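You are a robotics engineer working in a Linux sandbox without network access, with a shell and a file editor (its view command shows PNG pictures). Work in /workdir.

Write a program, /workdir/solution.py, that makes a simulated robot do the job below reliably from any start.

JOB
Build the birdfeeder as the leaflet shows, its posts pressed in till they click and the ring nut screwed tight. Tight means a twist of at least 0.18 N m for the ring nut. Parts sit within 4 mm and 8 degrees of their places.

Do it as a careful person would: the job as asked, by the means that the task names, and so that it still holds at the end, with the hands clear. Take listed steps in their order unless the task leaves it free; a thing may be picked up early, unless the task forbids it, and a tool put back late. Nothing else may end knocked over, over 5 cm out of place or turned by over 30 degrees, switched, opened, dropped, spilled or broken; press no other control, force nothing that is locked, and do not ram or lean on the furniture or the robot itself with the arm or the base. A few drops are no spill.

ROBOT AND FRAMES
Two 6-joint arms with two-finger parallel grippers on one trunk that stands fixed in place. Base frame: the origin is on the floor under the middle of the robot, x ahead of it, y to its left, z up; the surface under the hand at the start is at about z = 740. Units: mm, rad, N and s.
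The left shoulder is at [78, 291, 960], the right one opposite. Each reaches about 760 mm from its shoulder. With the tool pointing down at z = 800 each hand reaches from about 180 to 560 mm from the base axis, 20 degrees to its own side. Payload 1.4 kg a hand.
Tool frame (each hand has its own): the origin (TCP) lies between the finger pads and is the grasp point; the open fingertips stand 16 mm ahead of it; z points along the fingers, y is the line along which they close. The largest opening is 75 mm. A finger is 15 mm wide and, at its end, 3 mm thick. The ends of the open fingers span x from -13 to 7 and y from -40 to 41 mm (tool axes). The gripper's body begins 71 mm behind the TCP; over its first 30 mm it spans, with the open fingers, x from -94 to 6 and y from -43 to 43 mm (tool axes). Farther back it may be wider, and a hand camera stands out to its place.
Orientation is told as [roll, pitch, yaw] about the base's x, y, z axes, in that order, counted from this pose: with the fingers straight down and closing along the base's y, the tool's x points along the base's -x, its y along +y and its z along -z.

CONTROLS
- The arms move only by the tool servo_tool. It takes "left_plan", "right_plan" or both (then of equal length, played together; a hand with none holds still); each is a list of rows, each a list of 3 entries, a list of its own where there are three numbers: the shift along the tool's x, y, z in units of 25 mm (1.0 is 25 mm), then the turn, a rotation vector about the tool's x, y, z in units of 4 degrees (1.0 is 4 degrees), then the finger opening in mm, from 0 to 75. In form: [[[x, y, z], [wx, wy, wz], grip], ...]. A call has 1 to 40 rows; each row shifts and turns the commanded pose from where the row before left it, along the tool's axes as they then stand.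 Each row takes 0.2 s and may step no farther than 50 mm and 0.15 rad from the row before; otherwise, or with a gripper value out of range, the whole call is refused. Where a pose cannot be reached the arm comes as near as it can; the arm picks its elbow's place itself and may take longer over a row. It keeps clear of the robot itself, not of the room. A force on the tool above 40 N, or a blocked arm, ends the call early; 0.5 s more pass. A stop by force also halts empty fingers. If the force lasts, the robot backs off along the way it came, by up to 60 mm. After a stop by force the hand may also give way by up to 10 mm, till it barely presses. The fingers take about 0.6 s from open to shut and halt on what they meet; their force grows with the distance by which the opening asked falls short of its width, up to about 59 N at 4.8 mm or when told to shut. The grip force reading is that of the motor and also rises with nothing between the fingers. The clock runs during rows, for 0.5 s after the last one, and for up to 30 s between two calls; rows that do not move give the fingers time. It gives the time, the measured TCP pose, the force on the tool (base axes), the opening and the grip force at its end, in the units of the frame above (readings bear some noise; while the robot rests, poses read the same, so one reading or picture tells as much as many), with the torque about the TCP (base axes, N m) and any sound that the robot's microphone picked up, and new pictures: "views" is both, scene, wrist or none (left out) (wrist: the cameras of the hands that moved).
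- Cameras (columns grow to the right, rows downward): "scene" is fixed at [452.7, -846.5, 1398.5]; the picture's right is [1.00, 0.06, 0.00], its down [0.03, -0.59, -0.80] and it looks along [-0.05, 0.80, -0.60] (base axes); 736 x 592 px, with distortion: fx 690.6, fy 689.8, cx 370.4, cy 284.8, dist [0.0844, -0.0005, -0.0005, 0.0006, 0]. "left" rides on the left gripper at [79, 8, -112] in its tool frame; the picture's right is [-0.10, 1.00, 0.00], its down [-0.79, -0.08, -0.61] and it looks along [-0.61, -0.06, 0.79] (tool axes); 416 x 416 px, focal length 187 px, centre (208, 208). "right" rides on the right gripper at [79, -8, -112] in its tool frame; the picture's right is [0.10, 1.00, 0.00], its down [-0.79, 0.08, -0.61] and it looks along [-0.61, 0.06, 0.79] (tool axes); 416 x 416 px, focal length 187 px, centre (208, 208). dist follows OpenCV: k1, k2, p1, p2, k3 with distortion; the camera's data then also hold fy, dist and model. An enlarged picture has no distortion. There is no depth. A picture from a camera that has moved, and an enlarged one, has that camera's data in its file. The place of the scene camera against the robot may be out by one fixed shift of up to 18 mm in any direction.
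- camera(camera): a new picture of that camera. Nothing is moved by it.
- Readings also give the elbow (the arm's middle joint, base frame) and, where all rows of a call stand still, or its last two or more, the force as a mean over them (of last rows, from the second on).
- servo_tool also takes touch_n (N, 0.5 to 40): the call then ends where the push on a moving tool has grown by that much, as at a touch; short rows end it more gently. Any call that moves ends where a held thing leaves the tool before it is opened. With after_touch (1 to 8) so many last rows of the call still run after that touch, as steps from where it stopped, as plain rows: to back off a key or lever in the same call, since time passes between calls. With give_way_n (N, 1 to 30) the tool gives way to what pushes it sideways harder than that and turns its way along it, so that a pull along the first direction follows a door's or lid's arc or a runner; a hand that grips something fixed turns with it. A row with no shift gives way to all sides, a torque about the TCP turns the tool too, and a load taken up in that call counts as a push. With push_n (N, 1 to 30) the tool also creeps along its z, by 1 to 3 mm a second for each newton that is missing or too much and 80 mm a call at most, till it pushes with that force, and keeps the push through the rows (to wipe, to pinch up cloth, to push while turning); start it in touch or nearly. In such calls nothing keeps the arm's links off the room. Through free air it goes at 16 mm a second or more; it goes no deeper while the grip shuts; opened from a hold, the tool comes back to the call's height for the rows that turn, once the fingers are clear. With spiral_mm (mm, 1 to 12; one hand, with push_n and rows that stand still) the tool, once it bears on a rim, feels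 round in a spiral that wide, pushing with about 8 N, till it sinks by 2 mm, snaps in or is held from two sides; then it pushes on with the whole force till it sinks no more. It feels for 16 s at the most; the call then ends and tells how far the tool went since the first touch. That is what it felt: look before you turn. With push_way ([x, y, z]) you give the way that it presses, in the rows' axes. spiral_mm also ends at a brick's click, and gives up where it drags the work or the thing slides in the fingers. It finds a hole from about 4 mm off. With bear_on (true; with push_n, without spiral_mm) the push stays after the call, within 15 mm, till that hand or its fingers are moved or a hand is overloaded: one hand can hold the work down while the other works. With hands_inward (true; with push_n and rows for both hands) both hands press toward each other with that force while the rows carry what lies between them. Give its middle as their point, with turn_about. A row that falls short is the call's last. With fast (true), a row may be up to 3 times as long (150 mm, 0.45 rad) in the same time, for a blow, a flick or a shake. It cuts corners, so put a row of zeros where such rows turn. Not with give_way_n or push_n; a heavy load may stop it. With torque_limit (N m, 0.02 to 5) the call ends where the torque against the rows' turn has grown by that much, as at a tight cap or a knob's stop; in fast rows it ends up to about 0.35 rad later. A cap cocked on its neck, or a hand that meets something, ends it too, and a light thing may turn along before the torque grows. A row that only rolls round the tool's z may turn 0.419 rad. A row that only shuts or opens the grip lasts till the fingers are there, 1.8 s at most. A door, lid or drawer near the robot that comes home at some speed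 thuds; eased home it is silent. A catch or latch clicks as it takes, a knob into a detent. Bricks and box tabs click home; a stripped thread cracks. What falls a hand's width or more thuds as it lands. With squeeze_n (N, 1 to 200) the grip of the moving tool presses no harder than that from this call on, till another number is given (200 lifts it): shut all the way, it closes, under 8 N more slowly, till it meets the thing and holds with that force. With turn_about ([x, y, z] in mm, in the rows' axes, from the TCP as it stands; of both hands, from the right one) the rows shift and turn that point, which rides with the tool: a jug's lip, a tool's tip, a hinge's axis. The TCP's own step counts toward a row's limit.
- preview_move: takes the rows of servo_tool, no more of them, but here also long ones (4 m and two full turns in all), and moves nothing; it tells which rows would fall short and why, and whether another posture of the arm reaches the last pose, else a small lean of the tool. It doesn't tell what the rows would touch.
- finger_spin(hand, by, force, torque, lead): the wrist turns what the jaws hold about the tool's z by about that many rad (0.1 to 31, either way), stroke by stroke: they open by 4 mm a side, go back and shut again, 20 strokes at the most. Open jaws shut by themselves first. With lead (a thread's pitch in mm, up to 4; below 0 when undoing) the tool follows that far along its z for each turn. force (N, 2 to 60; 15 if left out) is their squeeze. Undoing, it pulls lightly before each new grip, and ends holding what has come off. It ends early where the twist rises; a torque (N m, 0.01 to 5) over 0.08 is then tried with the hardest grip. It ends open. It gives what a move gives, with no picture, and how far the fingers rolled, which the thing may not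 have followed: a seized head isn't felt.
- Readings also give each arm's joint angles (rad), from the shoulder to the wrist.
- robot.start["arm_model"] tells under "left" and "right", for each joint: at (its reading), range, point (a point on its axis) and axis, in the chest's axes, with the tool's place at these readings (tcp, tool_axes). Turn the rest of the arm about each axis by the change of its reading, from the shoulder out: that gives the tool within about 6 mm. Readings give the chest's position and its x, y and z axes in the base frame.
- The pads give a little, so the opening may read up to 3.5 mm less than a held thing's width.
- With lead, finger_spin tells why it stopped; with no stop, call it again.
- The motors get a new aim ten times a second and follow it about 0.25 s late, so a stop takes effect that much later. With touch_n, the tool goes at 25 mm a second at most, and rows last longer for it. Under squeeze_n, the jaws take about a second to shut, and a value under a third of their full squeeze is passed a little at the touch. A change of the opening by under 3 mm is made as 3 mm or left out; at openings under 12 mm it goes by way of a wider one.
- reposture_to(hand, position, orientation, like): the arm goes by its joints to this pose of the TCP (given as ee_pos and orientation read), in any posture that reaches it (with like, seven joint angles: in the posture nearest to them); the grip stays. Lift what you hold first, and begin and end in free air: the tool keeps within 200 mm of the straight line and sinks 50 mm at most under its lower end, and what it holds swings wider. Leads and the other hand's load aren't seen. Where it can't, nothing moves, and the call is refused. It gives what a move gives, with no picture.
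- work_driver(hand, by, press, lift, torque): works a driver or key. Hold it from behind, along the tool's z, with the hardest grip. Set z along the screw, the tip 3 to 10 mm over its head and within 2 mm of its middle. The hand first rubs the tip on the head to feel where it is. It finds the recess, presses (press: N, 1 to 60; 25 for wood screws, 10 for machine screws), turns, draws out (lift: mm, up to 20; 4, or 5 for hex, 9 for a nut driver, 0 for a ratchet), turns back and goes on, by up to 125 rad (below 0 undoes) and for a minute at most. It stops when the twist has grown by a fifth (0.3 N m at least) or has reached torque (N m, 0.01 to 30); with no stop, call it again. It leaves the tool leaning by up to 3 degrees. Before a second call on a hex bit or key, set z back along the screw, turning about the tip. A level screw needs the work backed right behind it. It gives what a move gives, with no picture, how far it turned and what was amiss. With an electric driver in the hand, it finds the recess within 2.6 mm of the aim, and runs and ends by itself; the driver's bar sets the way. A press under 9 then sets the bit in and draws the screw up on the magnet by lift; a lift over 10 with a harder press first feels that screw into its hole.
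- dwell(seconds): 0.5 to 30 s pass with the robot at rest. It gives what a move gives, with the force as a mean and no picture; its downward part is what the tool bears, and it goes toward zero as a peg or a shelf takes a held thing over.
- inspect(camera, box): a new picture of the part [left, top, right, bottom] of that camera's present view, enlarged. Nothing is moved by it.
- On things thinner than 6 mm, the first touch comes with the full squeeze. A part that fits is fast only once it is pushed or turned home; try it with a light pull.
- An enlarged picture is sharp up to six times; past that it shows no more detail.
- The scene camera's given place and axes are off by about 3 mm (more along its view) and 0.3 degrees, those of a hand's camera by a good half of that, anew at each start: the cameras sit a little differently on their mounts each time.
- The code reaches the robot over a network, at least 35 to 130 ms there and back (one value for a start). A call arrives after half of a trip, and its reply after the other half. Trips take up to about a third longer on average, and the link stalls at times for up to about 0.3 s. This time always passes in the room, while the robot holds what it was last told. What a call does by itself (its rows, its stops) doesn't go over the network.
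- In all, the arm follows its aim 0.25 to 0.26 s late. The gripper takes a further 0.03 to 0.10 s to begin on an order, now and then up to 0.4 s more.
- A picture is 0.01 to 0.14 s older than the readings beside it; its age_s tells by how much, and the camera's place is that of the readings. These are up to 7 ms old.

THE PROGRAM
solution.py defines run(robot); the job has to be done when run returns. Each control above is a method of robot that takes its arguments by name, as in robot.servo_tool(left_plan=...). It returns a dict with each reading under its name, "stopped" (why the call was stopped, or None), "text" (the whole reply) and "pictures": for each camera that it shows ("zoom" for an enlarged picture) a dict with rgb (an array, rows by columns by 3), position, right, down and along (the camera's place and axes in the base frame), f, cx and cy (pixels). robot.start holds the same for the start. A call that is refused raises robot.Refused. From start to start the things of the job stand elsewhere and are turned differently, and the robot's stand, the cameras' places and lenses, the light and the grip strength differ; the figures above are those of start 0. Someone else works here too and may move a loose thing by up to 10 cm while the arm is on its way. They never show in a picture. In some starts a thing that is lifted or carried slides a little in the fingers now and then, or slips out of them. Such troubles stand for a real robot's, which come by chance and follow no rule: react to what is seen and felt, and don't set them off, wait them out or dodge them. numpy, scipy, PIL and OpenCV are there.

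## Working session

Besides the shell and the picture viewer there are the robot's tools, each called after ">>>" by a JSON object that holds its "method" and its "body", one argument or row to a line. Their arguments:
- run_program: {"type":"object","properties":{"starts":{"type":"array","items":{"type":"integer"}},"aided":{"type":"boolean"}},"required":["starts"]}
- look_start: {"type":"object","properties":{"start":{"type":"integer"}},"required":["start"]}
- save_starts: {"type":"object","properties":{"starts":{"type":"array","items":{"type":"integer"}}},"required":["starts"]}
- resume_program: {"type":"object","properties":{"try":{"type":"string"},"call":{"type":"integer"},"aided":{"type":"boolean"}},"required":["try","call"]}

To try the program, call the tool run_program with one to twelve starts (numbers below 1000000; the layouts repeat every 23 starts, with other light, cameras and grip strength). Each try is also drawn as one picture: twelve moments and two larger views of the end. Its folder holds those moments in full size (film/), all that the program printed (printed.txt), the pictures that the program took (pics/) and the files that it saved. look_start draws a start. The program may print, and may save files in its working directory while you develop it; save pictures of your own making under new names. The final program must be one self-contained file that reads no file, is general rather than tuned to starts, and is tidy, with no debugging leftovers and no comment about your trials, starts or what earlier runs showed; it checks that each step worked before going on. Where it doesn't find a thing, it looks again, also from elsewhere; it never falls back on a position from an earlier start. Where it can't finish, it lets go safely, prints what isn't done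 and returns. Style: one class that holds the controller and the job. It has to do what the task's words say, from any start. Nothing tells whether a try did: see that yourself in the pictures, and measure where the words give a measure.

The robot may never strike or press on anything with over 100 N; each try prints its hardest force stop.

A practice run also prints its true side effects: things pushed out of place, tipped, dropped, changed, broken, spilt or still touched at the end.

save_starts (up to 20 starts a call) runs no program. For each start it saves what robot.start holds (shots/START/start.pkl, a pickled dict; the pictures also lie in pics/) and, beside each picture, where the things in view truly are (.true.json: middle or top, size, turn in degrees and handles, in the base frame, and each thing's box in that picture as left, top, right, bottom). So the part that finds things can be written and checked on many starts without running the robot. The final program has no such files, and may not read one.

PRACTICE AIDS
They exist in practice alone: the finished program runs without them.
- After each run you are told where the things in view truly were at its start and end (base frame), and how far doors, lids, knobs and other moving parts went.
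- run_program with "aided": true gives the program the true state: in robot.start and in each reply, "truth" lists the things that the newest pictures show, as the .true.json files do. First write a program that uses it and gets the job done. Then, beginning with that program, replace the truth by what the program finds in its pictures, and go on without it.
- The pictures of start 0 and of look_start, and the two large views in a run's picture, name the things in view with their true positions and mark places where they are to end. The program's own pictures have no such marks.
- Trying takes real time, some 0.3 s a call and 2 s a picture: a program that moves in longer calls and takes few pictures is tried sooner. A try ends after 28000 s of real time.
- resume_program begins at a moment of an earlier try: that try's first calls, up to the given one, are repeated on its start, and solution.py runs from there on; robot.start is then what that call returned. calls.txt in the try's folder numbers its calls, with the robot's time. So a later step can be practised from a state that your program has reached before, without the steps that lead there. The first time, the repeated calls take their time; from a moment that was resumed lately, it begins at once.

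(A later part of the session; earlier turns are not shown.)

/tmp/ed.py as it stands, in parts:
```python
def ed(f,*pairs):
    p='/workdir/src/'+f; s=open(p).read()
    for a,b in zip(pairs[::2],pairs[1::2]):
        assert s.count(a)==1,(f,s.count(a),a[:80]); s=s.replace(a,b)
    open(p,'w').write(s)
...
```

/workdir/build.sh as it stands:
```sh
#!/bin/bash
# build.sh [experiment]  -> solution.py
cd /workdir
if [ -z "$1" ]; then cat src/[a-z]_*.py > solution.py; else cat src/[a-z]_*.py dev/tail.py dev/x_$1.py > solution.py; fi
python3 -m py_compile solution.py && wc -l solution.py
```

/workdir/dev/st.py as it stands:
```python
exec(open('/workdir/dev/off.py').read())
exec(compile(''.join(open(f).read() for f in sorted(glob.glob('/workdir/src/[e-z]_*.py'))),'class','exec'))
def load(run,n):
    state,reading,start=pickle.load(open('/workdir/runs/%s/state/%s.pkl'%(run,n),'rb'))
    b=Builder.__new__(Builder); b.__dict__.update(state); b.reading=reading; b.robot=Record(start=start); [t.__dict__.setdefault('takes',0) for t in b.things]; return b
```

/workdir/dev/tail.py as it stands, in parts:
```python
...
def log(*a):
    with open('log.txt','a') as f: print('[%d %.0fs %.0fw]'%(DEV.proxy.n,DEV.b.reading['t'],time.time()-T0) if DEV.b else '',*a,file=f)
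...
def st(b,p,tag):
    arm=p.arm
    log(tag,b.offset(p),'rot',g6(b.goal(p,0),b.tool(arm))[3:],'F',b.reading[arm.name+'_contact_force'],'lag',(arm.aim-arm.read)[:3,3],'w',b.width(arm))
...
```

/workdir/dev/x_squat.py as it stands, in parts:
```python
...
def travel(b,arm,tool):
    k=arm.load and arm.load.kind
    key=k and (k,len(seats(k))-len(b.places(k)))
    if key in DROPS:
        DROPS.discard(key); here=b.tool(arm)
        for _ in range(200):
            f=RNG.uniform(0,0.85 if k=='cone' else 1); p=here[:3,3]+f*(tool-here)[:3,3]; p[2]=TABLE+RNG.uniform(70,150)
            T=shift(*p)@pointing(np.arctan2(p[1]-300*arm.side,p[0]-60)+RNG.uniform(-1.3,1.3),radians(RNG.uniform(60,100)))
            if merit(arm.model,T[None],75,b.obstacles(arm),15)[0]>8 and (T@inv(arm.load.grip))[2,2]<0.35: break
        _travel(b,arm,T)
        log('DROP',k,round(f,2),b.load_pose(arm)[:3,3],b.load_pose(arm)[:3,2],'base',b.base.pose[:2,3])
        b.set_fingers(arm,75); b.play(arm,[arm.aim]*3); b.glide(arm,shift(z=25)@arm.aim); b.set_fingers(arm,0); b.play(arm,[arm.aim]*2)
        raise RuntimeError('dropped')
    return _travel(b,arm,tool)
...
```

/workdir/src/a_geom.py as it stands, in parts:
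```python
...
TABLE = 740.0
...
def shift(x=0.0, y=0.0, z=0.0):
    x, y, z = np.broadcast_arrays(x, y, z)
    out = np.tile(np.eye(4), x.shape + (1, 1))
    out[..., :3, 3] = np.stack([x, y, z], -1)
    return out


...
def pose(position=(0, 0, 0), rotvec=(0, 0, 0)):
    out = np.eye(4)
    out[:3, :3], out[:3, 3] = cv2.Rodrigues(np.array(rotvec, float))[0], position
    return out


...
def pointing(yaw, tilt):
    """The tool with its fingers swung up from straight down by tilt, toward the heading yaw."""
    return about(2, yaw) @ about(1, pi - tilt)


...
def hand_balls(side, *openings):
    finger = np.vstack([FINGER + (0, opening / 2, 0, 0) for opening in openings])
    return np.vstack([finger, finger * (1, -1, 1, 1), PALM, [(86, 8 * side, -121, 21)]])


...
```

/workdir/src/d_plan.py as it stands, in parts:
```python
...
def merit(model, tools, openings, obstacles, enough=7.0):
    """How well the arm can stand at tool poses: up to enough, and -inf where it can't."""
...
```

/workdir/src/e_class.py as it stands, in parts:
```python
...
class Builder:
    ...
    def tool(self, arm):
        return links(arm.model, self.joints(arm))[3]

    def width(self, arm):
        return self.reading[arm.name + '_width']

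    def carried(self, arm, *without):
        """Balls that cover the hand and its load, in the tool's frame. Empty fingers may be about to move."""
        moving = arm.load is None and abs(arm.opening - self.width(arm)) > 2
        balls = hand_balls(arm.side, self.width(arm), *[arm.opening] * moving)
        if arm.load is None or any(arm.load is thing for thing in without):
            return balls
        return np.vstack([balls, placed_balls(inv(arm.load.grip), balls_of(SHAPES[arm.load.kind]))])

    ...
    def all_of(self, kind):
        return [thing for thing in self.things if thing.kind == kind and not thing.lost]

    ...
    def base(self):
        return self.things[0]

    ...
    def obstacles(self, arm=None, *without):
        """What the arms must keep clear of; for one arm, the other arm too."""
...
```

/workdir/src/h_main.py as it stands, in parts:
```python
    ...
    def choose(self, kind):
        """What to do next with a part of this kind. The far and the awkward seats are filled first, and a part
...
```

```bash
cd /workdir && tail -22 runs/074_start1/log.txt | cut -c1-200
```

```text
  File "solution.py", line 2538, in grasp
    def grasp(b,p): b.p=p; return _take(b,p)
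                                  ~~~~~^^^^^
  File "solution.py", line 2461, in g
    try: r=f(self,*a,**k)
           ~^^^^^^^^^^^^^
  File "solution.py", line 1861, in grasp
    tool = self.approach(plan)
  File "solution.py", line 1838, in approach
    self.travel(arm, shift(z=max(above + 15, HOVER)) @ planned)
    ~~~~~~~~~~~^^^^^^^^^^^^^^^^^^^^^^^^^^^^^^^^^^^^^^^^^^^^^^^^
  File "solution.py", line 2519, in travel
    return _travel(b,arm,tool)
  File "solution.py", line 1280, in travel
    corners = route(arm.model, self.joints(arm), joints_for(arm.model, tool), self.carried(arm),
                                                                              ~~~~~~~~~~~~^^^^^
  File "solution.py", line 1129, in carried
    balls = hand_balls(arm.side, self.width(arm), *[arm.opening] * moving)
                                                   ~~~~~~~~~~~~~~^~~~~~~~
TypeError: can't multiply sequence by non-int of type 'numpy.bool'

[122 202s 193w] CHECKPOINT exc
```

```bash
cd /workdir && python3 - <<'E'
exec(open('/workdir/dev/ed.py').read())
ed('e_class.py','''        moving = arm.load is None and abs(arm.opening - self.width(arm)) > 2
        balls = hand_balls(arm.side, self.width(arm), *[arm.opening] * moving)
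''','''        width = self.width(arm)
        moving = arm.load is None and abs(arm.opening - width) > 2
        balls = hand_balls(arm.side, width, arm.opening) if moving else hand_balls(arm.side, width)
''')
E
cat > /tmp/g3.py <<'E'
exec(open('/workdir/dev/st.py').read())
b=load('070_start110',131); arm=b.arms[0]
for o in (75.0,np.float64(25),0): arm.opening=o; print(b.width(arm),b.carried(arm).shape,len(b.obstacles(b.arms[1])))
t=b.all_of('cone')[0]; p=b.choose('cone'); arm=p.arm; t.grip=p.grip; arm.load=t
RNG=np.random.default_rng(); here=t.pose@p.pick; tool=b.base.pose@p.place@p.grip
for n in range(200):
    f=RNG.uniform(0,0.85); q=here[:3,3]+f*(tool-here)[:3,3]; q[2]=TABLE+RNG.uniform(70,150)
    T=shift(*q)@pointing(np.arctan2(q[1]-300*arm.side,q[0]-60)+RNG.uniform(-1.3,1.3),radians(RNG.uniform(60,100)))
    if merit(arm.model,T[None],75,b.obstacles(arm),15)[0]>8 and (T@inv(arm.load.grip))[2,2]<0.35: break
print(n,q)
E
python3 /tmp/g3.py; ./build.sh squat
```

```text
75.1 (135, 4) 23
75.1 (225, 4) 23
75.1 (225, 4) 23
199 [504.39 232.28 871.83]
2562 solution.py
```

```bash
cd /workdir && python3 - <<'E'
s=open('dev/x_squat.py').read()
s=s.replace("for _ in range(200):","for n in range(3000):").replace("RNG.uniform(70,150)","RNG.uniform(70,130+n/30)").replace("radians(RNG.uniform(60,100)))","radians(RNG.uniform(-70,110)))").replace("if merit(arm.model,T[None],75,b.obstacles(arm),15)[0]>8 and (T@inv(arm.load.grip))[2,2]<0.35: break","if (T@inv(arm.load.grip))[2,2]<0.2+n/5000 and merit(arm.model,T[None],75,obs,15)[0]>6: break").replace("here=b.tool(arm)","here=b.tool(arm); obs=b.obstacles(arm)")
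open('dev/x_squat.py','w').write(s)
E
cat > /tmp/g3.py <<'E'
exec(open('/workdir/dev/st.py').read())
import glob
for run in sorted(glob.glob('/workdir/runs/074_*'))[:6]:
  run=run.split('/')[-1]
  for k in('cone','cup'):
    n=[int(l[1:].split()[0]) for l in open('/workdir/runs/%s/log.txt'%run) if 'CHECKPOINT survey' in l][0]
    b=load(run,n); p=b.choose(k); t=p.thing; arm=p.arm; t.grip=p.grip; arm.load=t
    RNG=np.random.default_rng(); here=t.pose@p.pick; tool=b.base.pose@p.place@p.grip; obs=b.obstacles(arm)
    for n in range(3000):
        f=RNG.uniform(0,0.85); q=here[:3,3]+f*(tool-here)[:3,3]; q[2]=TABLE+RNG.uniform(70,130+n/30)
        T=shift(*q)@pointing(np.arctan2(q[1]-300*arm.side,q[0]-60)+RNG.uniform(-1.3,1.3),radians(RNG.uniform(-70,110)))
        if (T@inv(arm.load.grip))[2,2]<0.2+n/5000 and merit(arm.model,T[None],75,obs,15)[0]>6: break
    print(run,k,n,q.round())
E
python3 /tmp/g3.py; ./build.sh squat
```

```text
074_start1 cone 11 [524. 225. 865.]
074_start1 cup 19 [393. 260. 848.]
074_start11 cone 0 [386. 112. 862.]
074_start11 cup 1052 [278. 162. 847.]
074_start13 cone 0 [359. 162. 848.]
074_start13 cup 1147 [397. 179. 890.]
074_start15 cone 2455 [526. 176. 902.]
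074_start15 cup 115 [353. 211. 825.]
074_start17 cone 569 [502. 192. 829.]
074_start17 cup 830 [389. -37. 831.]
074_start19 cone 1099 [484. 113. 827.]
074_start19 cup 318 [286. -10. 826.]
2562 solution.py
```

>>> {"method": "run_program", "body": {
  "starts": [1,3,5,7,11,13,15,19],
  "aided": true
}}

```text
start 1: the program ran to its end; ended at 716 s after 423 calls; force stops 0; side effects: none; picture: runs/075_start1/film.png
truly, at the start (base frame, mm): birdfeeder base middle [513.0, 71.0, 851.0], turned -102.0 degrees; seed cone middle [531.0, 294.0, 761.0], turned -78.0 degrees; amber pane middle [523.0, -183.0, 798.0], turned -90.0 degrees; bird perch middle [415.0, -94.0, 761.0], turned -174.0 degrees; amber pane middle [523.0, -307.0, 798.0], turned -90.0 degrees; bird perch middle [513.0, -497.0, 761.0], turned 49.0 degrees; amber pane middle [471.0, -183.0, 798.0], turned -90.0 degrees; bird perch middle [651.0, -195.0, 761.0], turned 116.0 degrees; amber pane middle [471.0, -307.0, 798.0], turned -90.0 degrees; bird perch middle [315.0, -86.0, 761.0], turned -103.0 degrees; jelly cup middle [318.0, 60.0, 753.0], turned 82.0 degrees; jelly cup middle [390.0, 266.0, 753.0], turned 48.0 degrees; top frame middle [362.0, 489.0, 746.0], turned -22.0 degrees; birdfeeder roof middle [603.0, 452.0, 773.0], turned 88.0 degrees; roof washer middle [329.0, 297.0, 742.0], turned 50.0 degrees; corner post middle [580.0, -140.0, 812.0], turned -90.0 degrees
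truly, at the end (base frame, mm): birdfeeder base middle [480.0, 70.0, 851.0], turned -103.0 degrees; seed cone middle [480.0, 69.0, 769.0], turned 175.0 degrees; amber pane middle [523.0, -183.0, 798.0], turned -90.0 degrees; bird perch middle [415.0, -94.0, 761.0], turned -174.0 degrees; amber pane middle [523.0, -307.0, 798.0], turned -90.0 degrees; bird perch middle [513.0, -497.0, 761.0], turned 49.0 degrees; amber pane middle [471.0, -183.0, 798.0], turned -90.0 degrees; bird perch middle [651.0, -195.0, 761.0], turned 116.0 degrees; amber pane middle [471.0, -307.0, 798.0], turned -90.0 degrees; bird perch middle [315.0, -86.0, 761.0], turned -103.0 degrees; jelly cup middle [420.0, 165.0, 761.0], turned -149.0 degrees; top frame middle [362.0, 489.0, 746.0], turned -22.0 degrees; birdfeeder roof middle [603.0, 452.0, 773.0], turned 88.0 degrees; roof washer middle [329.0, 297.0, 742.0], turned 50.0 degrees; corner post middle [580.0, -140.0, 812.0], turned -90.0 degrees; corner post middle [580.0, -210.0, 812.0], turned -90.0 degrees
Setback: dropped.
DONE cone
Setback: dropped.
Setback: dropped.
Setback: a cup cannot be found.
GAVE UP cup
[]

start 3: the program ran to its end; ended at 1020 s after 515 calls; force stops 0; side effects: none; picture: runs/075_start3/film.png
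truly, at the start (base frame, mm): birdfeeder base middle [440.0, 4.0, 851.0], turned 178.0 degrees; seed cone middle [614.0, 95.0, 761.0], turned -104.0 degrees; amber pane middle [473.0, -233.0, 798.0], turned -90.0 degrees; bird perch middle [627.0, -221.0, 761.0], turned 79.0 degrees; amber pane middle [473.0, -357.0, 798.0], turned -90.0 degrees; bird perch middle [617.0, -455.0, 761.0], turned 180.0 degrees; amber pane middle [421.0, -233.0, 798.0], turned -90.0 degrees; bird perch middle [442.0, -510.0, 761.0], turned 17.0 degrees; amber pane middle [421.0, -357.0, 798.0], turned -90.0 degrees; bird perch middle [275.0, -488.0, 761.0], turned 140.0 degrees; jelly cup middle [609.0, -74.0, 753.0], turned 143.0 degrees; jelly cup middle [298.0, 194.0, 753.0], turned 105.0 degrees; top frame middle [311.0, 375.0, 746.0], turned 95.0 degrees; birdfeeder roof middle [607.0, 387.0, 773.0], turned 65.0 degrees; roof washer middle [372.0, 216.0, 742.0], turned 47.0 degrees; corner post middle [530.0, -190.0, 812.0], turned -90.0 degrees
truly, at the end (base frame, mm): birdfeeder base middle [440.0, 3.0, 851.0], turned 178.0 degrees; seed cone middle [440.0, 3.0, 769.0], turned -56.0 degrees; amber pane middle [473.0, -233.0, 798.0], turned -90.0 degrees; bird perch middle [627.0, -221.0, 761.0], turned 79.0 degrees; amber pane middle [473.0, -357.0, 798.0], turned -90.0 degrees; bird perch middle [617.0, -455.0, 761.0], turned 180.0 degrees; amber pane middle [421.0, -233.0, 798.0], turned -90.0 degrees; bird perch middle [442.0, -510.0, 761.0], turned 17.0 degrees; amber pane middle [421.0, -357.0, 798.0], turned -90.0 degrees; bird perch middle [275.0, -488.0, 761.0], turned 140.0 degrees; jelly cup middle [362.0, 85.0, 761.0], turned 44.0 degrees; jelly cup middle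 [521.0, 79.0, 761.0], turned 66.0 degrees; top frame middle [311.0, 375.0, 746.0], turned 95.0 degrees; birdfeeder roof middle [607.0, 387.0, 773.0], turned 65.0 degrees; roof washer middle [372.0, 216.0, 742.0], turned 47.0 degrees; corner post middle [530.0, -190.0, 812.0], turned -90.0 degrees
Setback: dropped.
DONE cone
Setback: dropped.
Setback: the cup was not where it had been.
Setback: the cup did not stay in its place.
Setback: the cup cannot be brought to its place.
Setback: the cup lies otherwise than it had seemed.
Setback: the cup was not gripped well.
Setback: the cup was not gripped well.
Setback: the cup was not gripped well.
DONE cup
[]

start 5: the program ran to its end; ended at 454 s after 250 calls; force stops 0; side effects: none; picture: runs/075_start5/film.png
truly, at the start (base frame, mm): birdfeeder base middle [430.0, 62.0, 851.0], turned 95.0 degrees; seed cone middle [621.0, 207.0, 761.0], turned -121.0 degrees; amber pane middle [480.0, -178.0, 798.0], turned -91.0 degrees; bird perch middle [607.0, 53.0, 761.0], turned 102.0 degrees; amber pane middle [478.0, -302.0, 798.0], turned -91.0 degrees; bird perch middle [629.0, -185.0, 761.0], turned -95.0 degrees; amber pane middle [428.0, -178.0, 798.0], turned -91.0 degrees; bird perch middle [331.0, -108.0, 761.0], turned 28.0 degrees; amber pane middle [426.0, -302.0, 798.0], turned -91.0 degrees; bird perch middle [398.0, -402.0, 761.0], turned -5.0 degrees; jelly cup middle [643.0, -36.0, 753.0], turned -176.0 degrees; jelly cup middle [463.0, 251.0, 753.0], turned 58.0 degrees; top frame middle [395.0, 468.0, 746.0], turned -90.0 degrees; birdfeeder roof middle [685.0, 387.0, 773.0], turned 56.0 degrees; roof washer middle [269.0, 102.0, 742.0], turned 79.0 degrees; corner post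 middle [538.0, -136.0, 812.0], turned -91.0 degrees
truly, at the end (base frame, mm): birdfeeder base middle [430.0, 62.0, 851.0], turned 95.0 degrees; seed cone middle [465.0, 75.0, 765.0], turned -17.0 degrees; amber pane middle [480.0, -178.0, 798.0], turned -91.0 degrees; bird perch middle [607.0, 53.0, 761.0], turned 102.0 degrees; amber pane middle [478.0, -302.0, 798.0], turned -91.0 degrees; bird perch middle [629.0, -185.0, 761.0], turned -95.0 degrees; amber pane middle [428.0, -178.0, 798.0], turned -91.0 degrees; bird perch middle [331.0, -108.0, 761.0], turned 28.0 degrees; amber pane middle [426.0, -302.0, 798.0], turned -91.0 degrees; bird perch middle [398.0, -402.0, 761.0], turned -5.0 degrees; jelly cup middle [643.0, -36.0, 753.0], turned -176.0 degrees; jelly cup middle [516.0, -10.0, 768.0], turned 60.0 degrees; top frame middle [395.0, 468.0, 746.0], turned -90.0 degrees; birdfeeder roof middle [685.0, 387.0, 773.0], turned 56.0 degrees; roof washer middle [269.0, 102.0, 742.0], turned 79.0 degrees; corner post middle [538.0, -136.0, 812.0], turned -91.0 degrees
Setback: dropped.
Setback: the cone cannot be brought to its place.
Setback: the cone cannot be brought to its place.
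Setback: the cone cannot be brought to its place.
GAVE UP cone
Setback: the cup did not stay in its place.
Setback: the cup cannot be brought to its place.
Setback: the cup cannot be brought to its place.
Setback: the cup cannot be brought to its place.
GAVE UP cup
[]

start 7: the program ran to its end; ended at 746 s after 409 calls; force stops 0; side effects: none; picture: runs/075_start7/film.png
truly, at the start (base frame, mm): birdfeeder base middle [350.0, 23.0, 851.0], turned -91.0 degrees; seed cone middle [559.0, 175.0, 761.0], turned -175.0 degrees; amber pane middle [453.0, -221.0, 798.0], turned -88.0 degrees; bird perch middle [619.0, -354.0, 761.0], turned -72.0 degrees; amber pane middle [458.0, -345.0, 798.0], turned -88.0 degrees; bird perch middle [352.0, -356.0, 765.0], turned -88.0 degrees; amber pane middle [401.0, -222.0, 798.0], turned -88.0 degrees; bird perch middle [280.0, -174.0, 761.0], turned 56.0 degrees; amber pane middle [406.0, -346.0, 798.0], turned -88.0 degrees; bird perch middle [242.0, -327.0, 761.0], turned -81.0 degrees; jelly cup middle [569.0, -94.0, 753.0], turned 18.0 degrees; jelly cup middle [354.0, 199.0, 753.0], turned -95.0 degrees; top frame middle [308.0, 368.0, 746.0], turned 133.0 degrees; birdfeeder roof middle [618.0, 351.0, 773.0], turned 99.0 degrees; roof washer middle [494.0, 221.0, 742.0], turned 118.0 degrees; corner post middle [509.0, -176.0, 812.0], turned -88.0 degrees
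truly, at the end (base frame, mm): birdfeeder base middle [351.0, 23.0, 851.0], turned -91.0 degrees; seed cone middle [351.0, 23.0, 769.0], turned 16.0 degrees; amber pane middle [453.0, -221.0, 798.0], turned -88.0 degrees; bird perch middle [619.0, -354.0, 761.0], turned -72.0 degrees; amber pane middle [458.0, -345.0, 798.0], turned -88.0 degrees; bird perch middle [352.0, -356.0, 765.0], turned -88.0 degrees; amber pane middle [401.0, -222.0, 798.0], turned -88.0 degrees; bird perch middle [280.0, -174.0, 761.0], turned 56.0 degrees; amber pane middle [406.0, -346.0, 798.0], turned -88.0 degrees; bird perch middle [242.0, -327.0, 761.0], turned -81.0 degrees; jelly cup middle [273.0, 104.0, 761.0], turned 151.0 degrees; jelly cup middle [270.0, -55.0, 761.0], turned -11.0 degrees; top frame middle [308.0, 368.0, 746.0], turned 133.0 degrees; birdfeeder roof middle [618.0, 351.0, 773.0], turned 99.0 degrees; roof washer middle [494.0, 221.0, 742.0], turned 118.0 degrees; corner post middle [509.0, -176.0, 812.0], turned -88.0 degrees
Setback: dropped.
DONE cone
Setback: the cup did not stay in its place.
Setback: the cup did not come up with the hand.
Setback: the cup was not gripped well.
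Setback: dropped.
Setback: the cup was not gripped well.
DONE cup
[]

start 11: the program ran to its end; ended at 771 s after 404 calls; force stops 0; side effects: none; picture: runs/075_start11/film.png
truly, at the start (base frame, mm): birdfeeder base middle [415.0, 9.0, 851.0], turned -89.0 degrees; seed cone middle [369.0, 177.0, 761.0], turned -167.0 degrees; amber pane middle [428.0, -225.0, 798.0], turned -89.0 degrees; bird perch middle [263.0, -76.0, 761.0], turned 101.0 degrees; amber pane middle [430.0, -349.0, 798.0], turned -89.0 degrees; bird perch middle [544.0, -250.0, 761.0], turned 92.0 degrees; amber pane middle [376.0, -226.0, 798.0], turned -89.0 degrees; bird perch middle [415.0, -504.0, 761.0], turned -79.0 degrees; amber pane middle [378.0, -350.0, 798.0], turned -89.0 degrees; bird perch middle [221.0, -413.0, 761.0], turned 36.0 degrees; jelly cup middle [281.0, 177.0, 753.0], turned 175.0 degrees; jelly cup middle [590.0, 200.0, 753.0], turned 13.0 degrees; top frame middle [298.0, 367.0, 746.0], turned -61.0 degrees; birdfeeder roof middle [533.0, 365.0, 773.0], turned -109.0 degrees; roof washer middle [221.0, 159.0, 742.0], turned -169.0 degrees; corner post middle [484.0, -181.0, 812.0], turned -89.0 degrees
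truly, at the end (base frame, mm): birdfeeder base middle [438.0, -33.0, 851.0], turned -93.0 degrees; seed cone middle [439.0, -33.0, 769.0], turned 71.0 degrees; amber pane middle [428.0, -225.0, 798.0], turned -89.0 degrees; bird perch middle [263.0, -76.0, 761.0], turned 101.0 degrees; amber pane middle [430.0, -349.0, 798.0], turned -89.0 degrees; bird perch middle [544.0, -250.0, 761.0], turned 92.0 degrees; amber pane middle [376.0, -226.0, 798.0], turned -89.0 degrees; bird perch middle [415.0, -504.0, 761.0], turned -79.0 degrees; amber pane middle [378.0, -350.0, 798.0], turned -89.0 degrees; bird perch middle [221.0, -413.0, 761.0], turned 36.0 degrees; jelly cup middle [357.0, -109.0, 767.0], turned -168.0 degrees; jelly cup middle [364.0, 29.0, 767.0], turned 8.0 degrees; top frame middle [298.0, 367.0, 746.0], turned -61.0 degrees; birdfeeder roof middle [533.0, 365.0, 773.0], turned -109.0 degrees; roof washer middle [221.0, 159.0, 742.0], turned -169.0 degrees; corner post middle [484.0, -182.0, 812.0], turned -89.0 degrees
Setback: dropped.
Setback: the base was not where it had been.
DONE cone
Setback: the base was not where it had been.
Setback: dropped.
Setback: a cup cannot be found.
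GAVE UP cup
[]

start 13: the program ran to its end; ended at 1009 s after 424 calls; force stops 0; side effects: none; picture: runs/075_start13/film.png
truly, at the start (base frame, mm): birdfeeder base middle [417.0, 86.0, 851.0], turned -84.0 degrees; seed cone middle [273.0, 298.0, 761.0], turned -72.0 degrees; amber pane middle [423.0, -183.0, 798.0], turned -90.0 degrees; bird perch middle [365.0, -76.0, 761.0], turned 10.0 degrees; amber pane middle [423.0, -307.0, 798.0], turned -90.0 degrees; bird perch middle [239.0, -257.0, 764.0], turned 142.0 degrees; amber pane middle [371.0, -183.0, 798.0], turned -90.0 degrees; bird perch middle [224.0, -126.0, 761.0], turned -60.0 degrees; amber pane middle [371.0, -307.0, 798.0], turned -90.0 degrees; bird perch middle [466.0, -447.0, 761.0], turned 150.0 degrees; jelly cup middle [432.0, 280.0, 753.0], turned -6.0 degrees; jelly cup middle [209.0, 58.0, 753.0], turned 47.0 degrees; top frame middle [296.0, 458.0, 746.0], turned 173.0 degrees; birdfeeder roof middle [565.0, 435.0, 773.0], turned 148.0 degrees; roof washer middle [205.0, 180.0, 742.0], turned 38.0 degrees; corner post middle [480.0, -140.0, 812.0], turned -90.0 degrees
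truly, at the end (base frame, mm): 
Setback: dropped.
Setback: the cone cannot be brought to its place.
Setback: the cone cannot be brought to its place.
Setback: the cone cannot be brought to its place.
GAVE UP cone
Setback: dropped.
Setback: the cup cannot be brought to its place.
Setback: dropped.
Setback: the cup was not where it had been.
Setback: the cup cannot be found.
GAVE UP cup
[]

start 15: the program ran to its end; ended at 525 s after 308 calls; force stops 0; side effects: none; picture: runs/075_start15/film.png
truly, at the start (base frame, mm): birdfeeder base middle [485.0, 150.0, 851.0], turned -90.0 degrees; seed cone middle [662.0, 228.0, 761.0], turned -149.0 degrees; amber pane middle [523.0, -83.0, 798.0], turned -90.0 degrees; bird perch middle [672.0, -244.0, 761.0], turned -140.0 degrees; amber pane middle [523.0, -207.0, 798.0], turned -90.0 degrees; bird perch middle [542.0, -371.0, 761.0], turned -104.0 degrees; amber pane middle [471.0, -83.0, 798.0], turned -90.0 degrees; bird perch middle [314.0, 180.0, 761.0], turned 125.0 degrees; amber pane middle [471.0, -207.0, 798.0], turned -90.0 degrees; bird perch middle [309.0, -44.0, 761.0], turned -59.0 degrees; jelly cup middle [529.0, 326.0, 753.0], turned 84.0 degrees; jelly cup middle [310.0, 324.0, 753.0], turned -17.0 degrees; top frame middle [361.0, 537.0, 746.0], turned -73.0 degrees; birdfeeder roof middle [583.0, 558.0, 773.0], turned 123.0 degrees; roof washer middle [315.0, 270.0, 742.0], turned 3.0 degrees; corner post middle [580.0, -40.0, 812.0], turned -90.0 degrees
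truly, at the end (base frame, mm): birdfeeder base middle [474.0, 149.0, 851.0], turned -89.0 degrees; seed cone middle [475.0, 149.0, 769.0], turned -157.0 degrees; amber pane middle [523.0, -83.0, 798.0], turned -90.0 degrees; bird perch middle [672.0, -244.0, 761.0], turned -140.0 degrees; amber pane middle [523.0, -207.0, 798.0], turned -90.0 degrees; bird perch middle [542.0, -371.0, 761.0], turned -104.0 degrees; amber pane middle [471.0, -83.0, 798.0], turned -90.0 degrees; bird perch middle [276.0, 104.0, 746.0], turned 171.0 degrees; amber pane middle [471.0, -207.0, 798.0], turned -90.0 degrees; bird perch middle [309.0, -44.0, 761.0], turned -59.0 degrees; jelly cup middle [396.0, 70.0, 761.0], turned 85.0 degrees; jelly cup middle [394.0, 227.0, 761.0], turned 81.0 degrees; top frame middle [361.0, 537.0, 746.0], turned -73.0 degrees; birdfeeder roof middle [583.0, 558.0, 773.0], turned 123.0 degrees; roof washer middle [315.0, 270.0, 742.0], turned 3.0 degrees; corner post middle [580.0, -40.0, 812.0], turned -90.0 degrees
Setback: the cone did not stay in its place.
Setback: the cone did not come up with the hand.
DONE cone
Setback: dropped.
Setback: dropped.
DONE cup
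[]

start 19: the program ran to its end; ended at 958 s after 424 calls; force stops 0; side effects: none; picture: runs/075_start19/film.png
truly, at the start (base frame, mm): birdfeeder base middle [435.0, 0.0, 851.0], turned -90.0 degrees; seed cone middle [511.0, 164.0, 761.0], turned 0.0 degrees; amber pane middle [473.0, -233.0, 798.0], turned -90.0 degrees; bird perch middle [255.0, -106.0, 761.0], turned -140.0 degrees; amber pane middle [473.0, -357.0, 798.0], turned -90.0 degrees; bird perch middle [661.0, -364.0, 761.0], turned -12.0 degrees; amber pane middle [421.0, -233.0, 798.0], turned -90.0 degrees; bird perch middle [613.0, -282.0, 761.0], turned 135.0 degrees; amber pane middle [421.0, -357.0, 798.0], turned -90.0 degrees; bird perch middle [572.0, -511.0, 761.0], turned -165.0 degrees; jelly cup middle [363.0, 167.0, 753.0], turned -31.0 degrees; jelly cup middle [279.0, 1.0, 753.0], turned -97.0 degrees; top frame middle [320.0, 369.0, 746.0], turned -15.0 degrees; birdfeeder roof middle [528.0, 339.0, 773.0], turned -118.0 degrees; roof washer middle [246.0, 56.0, 742.0], turned 175.0 degrees; corner post middle [530.0, -190.0, 812.0], turned -90.0 degrees
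truly, at the end (base frame, mm): birdfeeder base middle [435.0, 0.0, 851.0], turned -90.0 degrees; seed cone middle [435.0, 0.0, 769.0], turned 101.0 degrees; amber pane middle [473.0, -233.0, 798.0], turned -90.0 degrees; bird perch middle [255.0, -106.0, 761.0], turned -140.0 degrees; amber pane middle [473.0, -357.0, 798.0], turned -90.0 degrees; bird perch middle [661.0, -364.0, 761.0], turned -12.0 degrees; amber pane middle [421.0, -233.0, 798.0], turned -90.0 degrees; amber pane middle [421.0, -357.0, 798.0], turned -90.0 degrees; bird perch middle [572.0, -511.0, 761.0], turned -165.0 degrees; jelly cup middle [363.0, 167.0, 753.0], turned -31.0 degrees; jelly cup middle [356.0, -47.0, 766.0], turned 19.0 degrees; top frame middle [320.0, 369.0, 746.0], turned -15.0 degrees; birdfeeder roof middle [528.0, 339.0, 773.0], turned -118.0 degrees; roof washer middle [246.0, 56.0, 742.0], turned 175.0 degrees; corner post middle [530.0, -190.0, 812.0], turned -90.0 degrees; corner post middle [530.0, -260.0, 812.0], turned -90.0 degrees
Setback: dropped.
DONE cone
Setback: dropped.
Setback: the cup cannot be brought to its place.
Setback: the cup cannot be brought to its place.
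Setback: a cup cannot be found.
GAVE UP cup
[]
```

```bash
cd /workdir && for s in 1 5 11 13 19; do echo "=== $s"; awk '/DROP/{p=1} p' runs/075_start$s/log.txt | grep "DROP\|identify c\(one\|up\) \(OK\|no \)\|TROUBLE\|fit measure\|CHECKPOINT placed" | cut -c1-190 | awk '{k=$4 $5 $6; if(k==last) c++; else c=0; last=k; if(c<3) print}' | head -24; done
```

```text
=== 1
[142 224s 202w] DROP cone 0.31 [534.17 185.7  844.09] [-0.52  0.84  0.14] base [480.47  71.51]
[149 229s 207w] TROUBLE dropped [('seed cone', [537.0, 247.0, 761.0], 0)]
[154 234s 213w]   identify cone OK s0.84/0.94 q0.95 117 [537.  247.3 739.8  -0.    0.1  -1.5]
[156 242s 219w]   fit measure cone q0.99 70 [ 0.41  1.09  0.57 -0.3   0.2   0.  ]
[159 244s 220w]   fit measure cone q1.00 67 [ 0.81  0.23  0.17 -0.   -0.15  0.01]
[186 278s 258w] CHECKPOINT placed cone
[189 298s 290w]   fit measure cup q0.79 61 [-2.27  0.38  0.35 -0.05 -0.01 -0.  ]
[192 301s 295w]   fit measure cup q0.80 56 [-0.21  0.21  0.27  0.1  -0.07  0.  ]
[199 314s 306w] DROP cup 0.05 [369.67 241.6  836.67] [0.68 0.73 0.08] base [481.32  69.43]
[206 320s 310w] TROUBLE dropped [('jelly cup', [318.0, 60.0, 753.0], 0), ('jelly cup', [294.0, 124.0, 753.0], 0)]
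[211 328s 318w]   identify cup OK s0.82/0.87 q0.84 76 [293.6 124.6 738.3  -0.1   0.1  -2.1]
[213 341s 337w]   fit measure cup q0.82 63 [ 0.35 -0.05  0.45  0.04 -0.2   0.  ]
[216 343s 341w]   fit measure cup q0.75 51 [ 0.91  1.37  0.21 -0.09  0.09 -0.  ]
[239 370s 376w] CHECKPOINT placed cup
[242 380s 389w]   fit measure cup q0.84 65 [-0.07  1.94 -0.    0.18 -0.14  0.  ]
[245 382s 392w]   fit measure cup q0.82 56 [ 0.9   0.69 -0.02  0.1   0.08 -0.  ]
[247 384s 396w]   fit measure cup q0.79 54 [-1.18 -0.72 -0.27 -0.12  0.04  0.  ]
[254 397s 407w] DROP cup 0.35 [352.85  69.97 827.01] [-0.44 -0.9  -0.04] base [480.32  71.03]
[261 403s 411w] TROUBLE dropped [('jelly cup', [748.0, 666.0, 18.0], 84), ('jelly cup', [420.0, 165.0, 761.0], 0)]
[420 705s 617w] TROUBLE a cup cannot be found [('jelly cup', [748.0, 666.0, 18.0], 84), ('jelly cup', [420.0, 165.0, 761.0], 0)]
=== 5
[133 252s 218w] DROP cone 0.75 [483.09  66.59 860.09] [-0.09  0.93 -0.35] base [430.2   66.47]
[140 258s 223w] TROUBLE dropped [('seed cone', [465.0, 75.0, 765.0], 117)]
[145 263s 231w]   identify cone no s0.29/0.35 q0.91 83 [453.2  66.7 777.5  45.3 133.1  82.1]
[149 271s 258w]   identify cone no s0.69/0.63 q0.48 52 [456.2  65.3 773.5  38.7 -19.1  -4.6]
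[152 288s 287w]   identify cone no s0.69/0.67 q0.52 54 [455.9  66.9 772.1  35.8 -19.  -22.1]
[158 311s 304w]   identify cone OK s0.55/0.55 q0.96 81 [453.6  62.5 773.4  42.  132.8  82.2]
[160 311s 307w] TROUBLE the cone cannot be brought to its place [('seed cone', [465.0, 75.0, 765.0], 117)]
[165 318s 314w]   identify cone OK s0.53/0.57 q0.97 70 [454.7  62.7 773.9  47.6 132.8  83.2]
[167 318s 316w] TROUBLE the cone cannot be brought to its place [('seed cone', [465.0, 75.0, 765.0], 117)]
[172 325s 323w]   identify cone OK s0.55/0.56 q0.86 83 [454.5  66.1 778.2  43.9 133.6  80.1]
[174 325s 326w] TROUBLE the cone cannot be brought to its place [('seed cone', [465.0, 75.0, 765.0], 117)]
[177 338s 336w]   fit measure cup q0.87 77 [-1.63 -2.08 -0.41 -0.01  0.1   0.  ]
[180 340s 338w]   fit measure cup q0.84 76 [ 0.1  -0.19 -0.59 -0.09  0.06  0.  ]
[186 353s 351w] DROP cup 0.98 [547.39   1.69 874.69] [-0.92 -0.07  0.39] base [429.3   65.03]
[205 383s 385w]   identify cup no s0.40/0.40 q0.42 25 [498.1  -0.2 772.2  84.2  48.7  47. ]
[209 392s 394w]   identify cup no s0.35/0.40 q0.60 48 [522.1  -8.2 774.2  59.1 -91.8 -89.9]
[210 392s 398w]   identify cup no s0.35/0.40 q0.83 67 [520.5  -7.5 774.6  45.6 -94.1 -89.7]
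[220 415s 418w]   identify cup OK s0.35/0.37 q0.79 61 [524.7  -9.4 773.1  54.3 -93.5 -93.6]
[222 415s 420w] TROUBLE the cup did not stay in its place [('jelly cup', [643.0, -36.0, 753.0], 0), ('jelly cup', [516.0, -10.0, 768.0], 91)]
[226 420s 425w] TROUBLE the cup cannot be brought to its place [('jelly cup', [643.0, -36.0, 753.0], 0), ('jelly cup', [516.0, -10.0, 768.0], 91)]
[231 424s 432w]   identify cup OK s0.65/0.75 q0.88 76 [644.  -32.6 740.4   0.2  -0.2  -2. ]
[234 428s 437w]   identify cup OK s0.31/0.37 q0.84 68 [526.4  -6.9 772.3  55.4 -92.9 -94.2]
[236 428s 439w] TROUBLE the cup cannot be brought to its place [('jelly cup', [643.0, -36.0, 753.0], 0), ('jelly cup', [516.0, -10.0, 768.0], 91)]
[241 435s 446w]   identify cup OK s0.64/0.75 q0.89 76 [643.3 -32.9 740.4   0.2  -0.1  -2.4]
=== 11
[153 305s 263w] DROP cone 0.06 [332.1  145.27 828.43] [ 0.61  0.72 -0.33] base [408.39  17.25]
[160 310s 267w] TROUBLE dropped [('seed cone', [339.0, 181.0, 757.0], 117)]
[165 318s 276w]   identify cone OK s0.77/0.81 q0.93 93 [315.5 197.3 766.8 105.   59.5  35.4]
[167 324s 280w]   fit measure cone q0.91 96 [-1.51  0.98 -0.2   0.34  0.36  0.29]
[170 326s 281w]   fit measure cone q0.90 95 [ 0.5   0.64  0.21  0.01 -0.05  0.08]
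[184 346s 299w] CHECKPOINT placed cone
[186 348s 301w]   fit measure cone q0.94 102 [-0.17 -0.78  0.36 -0.1   0.13  0.48]
[189 350s 303w]   fit measure cone q0.94 101 [-0.42  0.28  0.01 -0.01  0.04  0.11]
[191 352s 304w]   fit measure cone q0.94 102 [ 0.41 -0.5  -0.33 -0.03 -0.02 -0.  ]
[202 367s 322w] TROUBLE the base was not where it had been [('seed cone', [413.0, 6.0, 1004.0], 0)]
[228 408s 372w] CHECKPOINT placed cone
[230 417s 389w]   fit measure cup q0.97 86 [ 0.25  0.42 -0.82 -0.1  -0.13  0.01]
[233 420s 390w]   fit measure cup q0.90 80 [-0.27 -0.36 -0.73  0.28 -0.02 -0.02]
[239 434s 406w] DROP cup 0.9 [358.08 -49.04 874.72] [-0.92  0.28  0.26] base [407.61  15.96]
[253 453s 426w] TROUBLE the base was not where it had been [('jelly cup', [357.0, -109.0, 767.0], 74), ('jelly cup', [590.0, 200.0, 753.0], 0)]
[257 461s 435w]   fit measure cup q0.85 70 [ 0.89 -0.21 -0.89  0.09 -0.19 -0.01]
[260 463s 436w]   fit measure cup q0.87 67 [-0.42 -0.82 -1.5  -0.02 -0.05  0.  ]
[266 478s 454w] DROP cup 0.95 [370.8  102.16 822.62] [-0.23 -0.95  0.21] base [432.01 -23.12]
[273 483s 458w] TROUBLE dropped [('jelly cup', [357.0, -109.0, 767.0], 74), ('jelly cup', [364.0, 29.0, 767.0], 159)]
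[279 495s 499w]   identify cup no s0.66/0.66 q0.50 36 [ 357.5   20.9  762.2    1.7 -119.1 -132.3]
[290 536s 543w]   identify cup no s0.48/0.52 q0.53 41 [356.   56.8 784.   85.6 -82.1 -64.3]
[297 562s 561w]   identify cup no s0.27/0.30 q0.52 40 [353.7  59.2 785.8  84.1 -93.4 -54. ]
[401 761s 724w] TROUBLE a cup cannot be found [('jelly cup', [357.0, -109.0, 767.0], 74), ('jelly cup', [364.0, 29.0, 767.0], 159)]
=== 13
[142 267s 242w] DROP cone 0.6 [392.93 180.76 854.48] [-0.95 -0.27  0.15] base [412.9  88.2]
[149 273s 247w] TROUBLE dropped [('seed cone', [348.0, 153.0, 768.0], 128)]
[154 278s 254w]   identify cone OK s0.60/0.62 q1.00 88 [361.1 157.7 782.2 101.7 -86.8 -38.5]
[156 278s 256w] TROUBLE the cone cannot be brought to its place [('seed cone', [348.0, 153.0, 768.0], 128)]
[161 285s 266w]   identify cone OK s0.57/0.57 q1.00 86 [361.1 157.7 781.9 102.6 -85.9 -39. ]
[163 285s 268w] TROUBLE the cone cannot be brought to its place [('seed cone', [348.0, 153.0, 768.0], 128)]
[168 292s 276w]   identify cone OK s0.62/0.62 q1.00 84 [362.9 160.2 780.2  99.9 -87.4 -37.9]
[170 292s 279w] TROUBLE the cone cannot be brought to its place [('seed cone', [348.0, 153.0, 768.0], 128)]
[173 306s 296w]   fit measure cup q0.90 79 [-0.3  -1.62 -0.77 -0.42  0.3   0.02]
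[176 308s 298w]   fit measure cup q0.84 75 [-0.15  0.41 -0.44 -0.07 -0.07 -0.  ]
[182 325s 319w] DROP cup 0.65 [406.5  107.5  851.08] [-0.92 -0.25  0.29] base [414.89  87.41]
[189 330s 324w] TROUBLE dropped [('jelly cup', [372.0, 96.0, 767.0], 32), ('jelly cup', [209.0, 58.0, 753.0], 0)]
[194 336s 362w]   identify cup OK s0.83/0.84 q0.69 47 [378.5 105.9 748.5  32.1   1.8   0.4]
[196 336s 378w] TROUBLE the cup cannot be brought to its place [('jelly cup', [372.0, 96.0, 767.0], 32), ('jelly cup', [209.0, 58.0, 753.0], 0)]
[201 366s 413w]   identify cup OK s0.83/0.84 q0.79 68 [364.3 104.  759.9  30.8   8.7 -19.4]
[206 392s 432w]   identify cup OK s0.89/0.97 q0.90 57 [206.   59.4 739.1  -0.3   0.2   0.9]
[208 400s 436w]   fit measure cup q0.81 72 [ 2.92  2.28 -3.09  0.73  0.38 -0.25]
[211 402s 438w]   fit measure cup q0.82 73 [ 0.31  0.04 -0.36 -0.07  0.02  0.02]
[234 425s 467w] CHECKPOINT placed cup
[237 439s 478w]   fit measure cup q0.92 59 [-1.15  1.    0.11 -0.06  0.03  0.  ]
[240 441s 480w]   fit measure cup q0.97 72 [-0.29 -0.13 -0.77  0.03  0.05 -0.  ]
[246 453s 491w] DROP cup 0.46 [264.71 141.16 854.6 ] [-0.09 -1.    0.04] base [412.62  86.48]
[253 458s 495w] TROUBLE dropped [('jelly cup', [346.0, -1.0, 761.0], 0), ('jelly cup', [275.0, 312.0, 755.0], 178)]
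[259 470s 528w]   identify cup no s0.77/0.81 q0.47 34 [ 278.7  309.1  749.     1.1  -56.8 -170.3]
=== 19
[154 296s 251w] DROP cone 0.2 [468.21 103.83 803.79] [0.59 0.75 0.3 ] base [434.43   0.95]
[161 302s 256w] TROUBLE dropped [('seed cone', [460.0, 113.0, 785.0], 0)]
[166 309s 298w]   identify cone OK s0.98/0.97 q0.71 73 [462.1 112.  759.7   0.1  -0.3  -5.6]
[168 334s 312w]   fit measure cone q0.88 100 [-0.75  2.63  5.09 -0.63 -0.02  0.03]
[171 337s 313w]   fit measure cone q0.88 99 [ 0.61  0.06  0.33 -0.12 -0.02 -0.  ]
[212 391s 379w] CHECKPOINT placed cone
[215 409s 406w]   fit measure cup q0.89 72 [ 0.89  2.   -0.88  0.4  -0.36 -0.01]
[218 411s 408w]   fit measure cup q0.94 60 [ 0.1  -0.27 -0.69 -0.06  0.04  0.  ]
[225 425s 420w] DROP cup 0.91 [323.31 -55.81 830.68] [ 0.84 -0.52  0.14] base [435.49   0.56]
[232 431s 425w] TROUBLE dropped [('jelly cup', [363.0, 167.0, 753.0], 0), ('jelly cup', [356.0, -47.0, 766.0], 164)]
[238 442s 455w]   identify cup no s0.80/0.79 q0.54 45 [364.9 -46.3 757.    9.8 -12.4   1. ]
[241 462s 496w]   identify cup no s0.55/0.55 q0.57 41 [358.7 -40.7 741.1  16.3  -5.3  -0. ]
[248 498s 520w]   identify cup no s0.33/0.42 q0.51 41 [355.1 -77.4 786.3  85.3 -92.4 -50.6]
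[251 503s 543w]   identify cup OK s0.68/0.71 q0.63 40 [358.4 -35.9 772.4 124.7 -16.7  -2.6]
[253 503s 550w] TROUBLE the cup cannot be brought to its place [('jelly cup', [363.0, 167.0, 753.0], 0), ('jelly cup', [356.0, -47.0, 766.0], 164)]
[259 526s 561w]   identify cup OK s0.86/0.89 q0.83 75 [364.2 169.6 741.2  -0.3   0.3  -2.7]
[277 555s 594w]   identify cup OK s0.73/0.72 q0.64 44 [357.6 -36.1 772.3 118.3 -13.3  -0.5]
[279 555s 600w] TROUBLE the cup cannot be brought to its place [('jelly cup', [363.0, 167.0, 753.0], 0), ('jelly cup', [356.0, -47.0, 766.0], 164)]
[285 577s 610w]   identify cup OK s0.79/0.87 q0.86 77 [364.3 170.  739.2   0.2   0.1  -3.1]
[292 588s 620w]   identify cup no s0.41/0.45 q0.46 31 [347.9 -26.1 776.5  95.4   8.2   7.3]
[300 604s 660w]   identify cup no s0.87/0.81 q0.56 40 [355.1 -38.3 774.  119.4  -8.9   3.5]
[307 635s 696w]   identify cup no s0.83/0.80 q0.50 37 [361.1 -57.  775.1  72.8 -72.7 -66.2]
[421 947s 1004w] TROUBLE a cup cannot be found [('jelly cup', [363.0, 167.0, 753.0], 0), ('jelly cup', [356.0, -47.0, 766.0], 164)]
```

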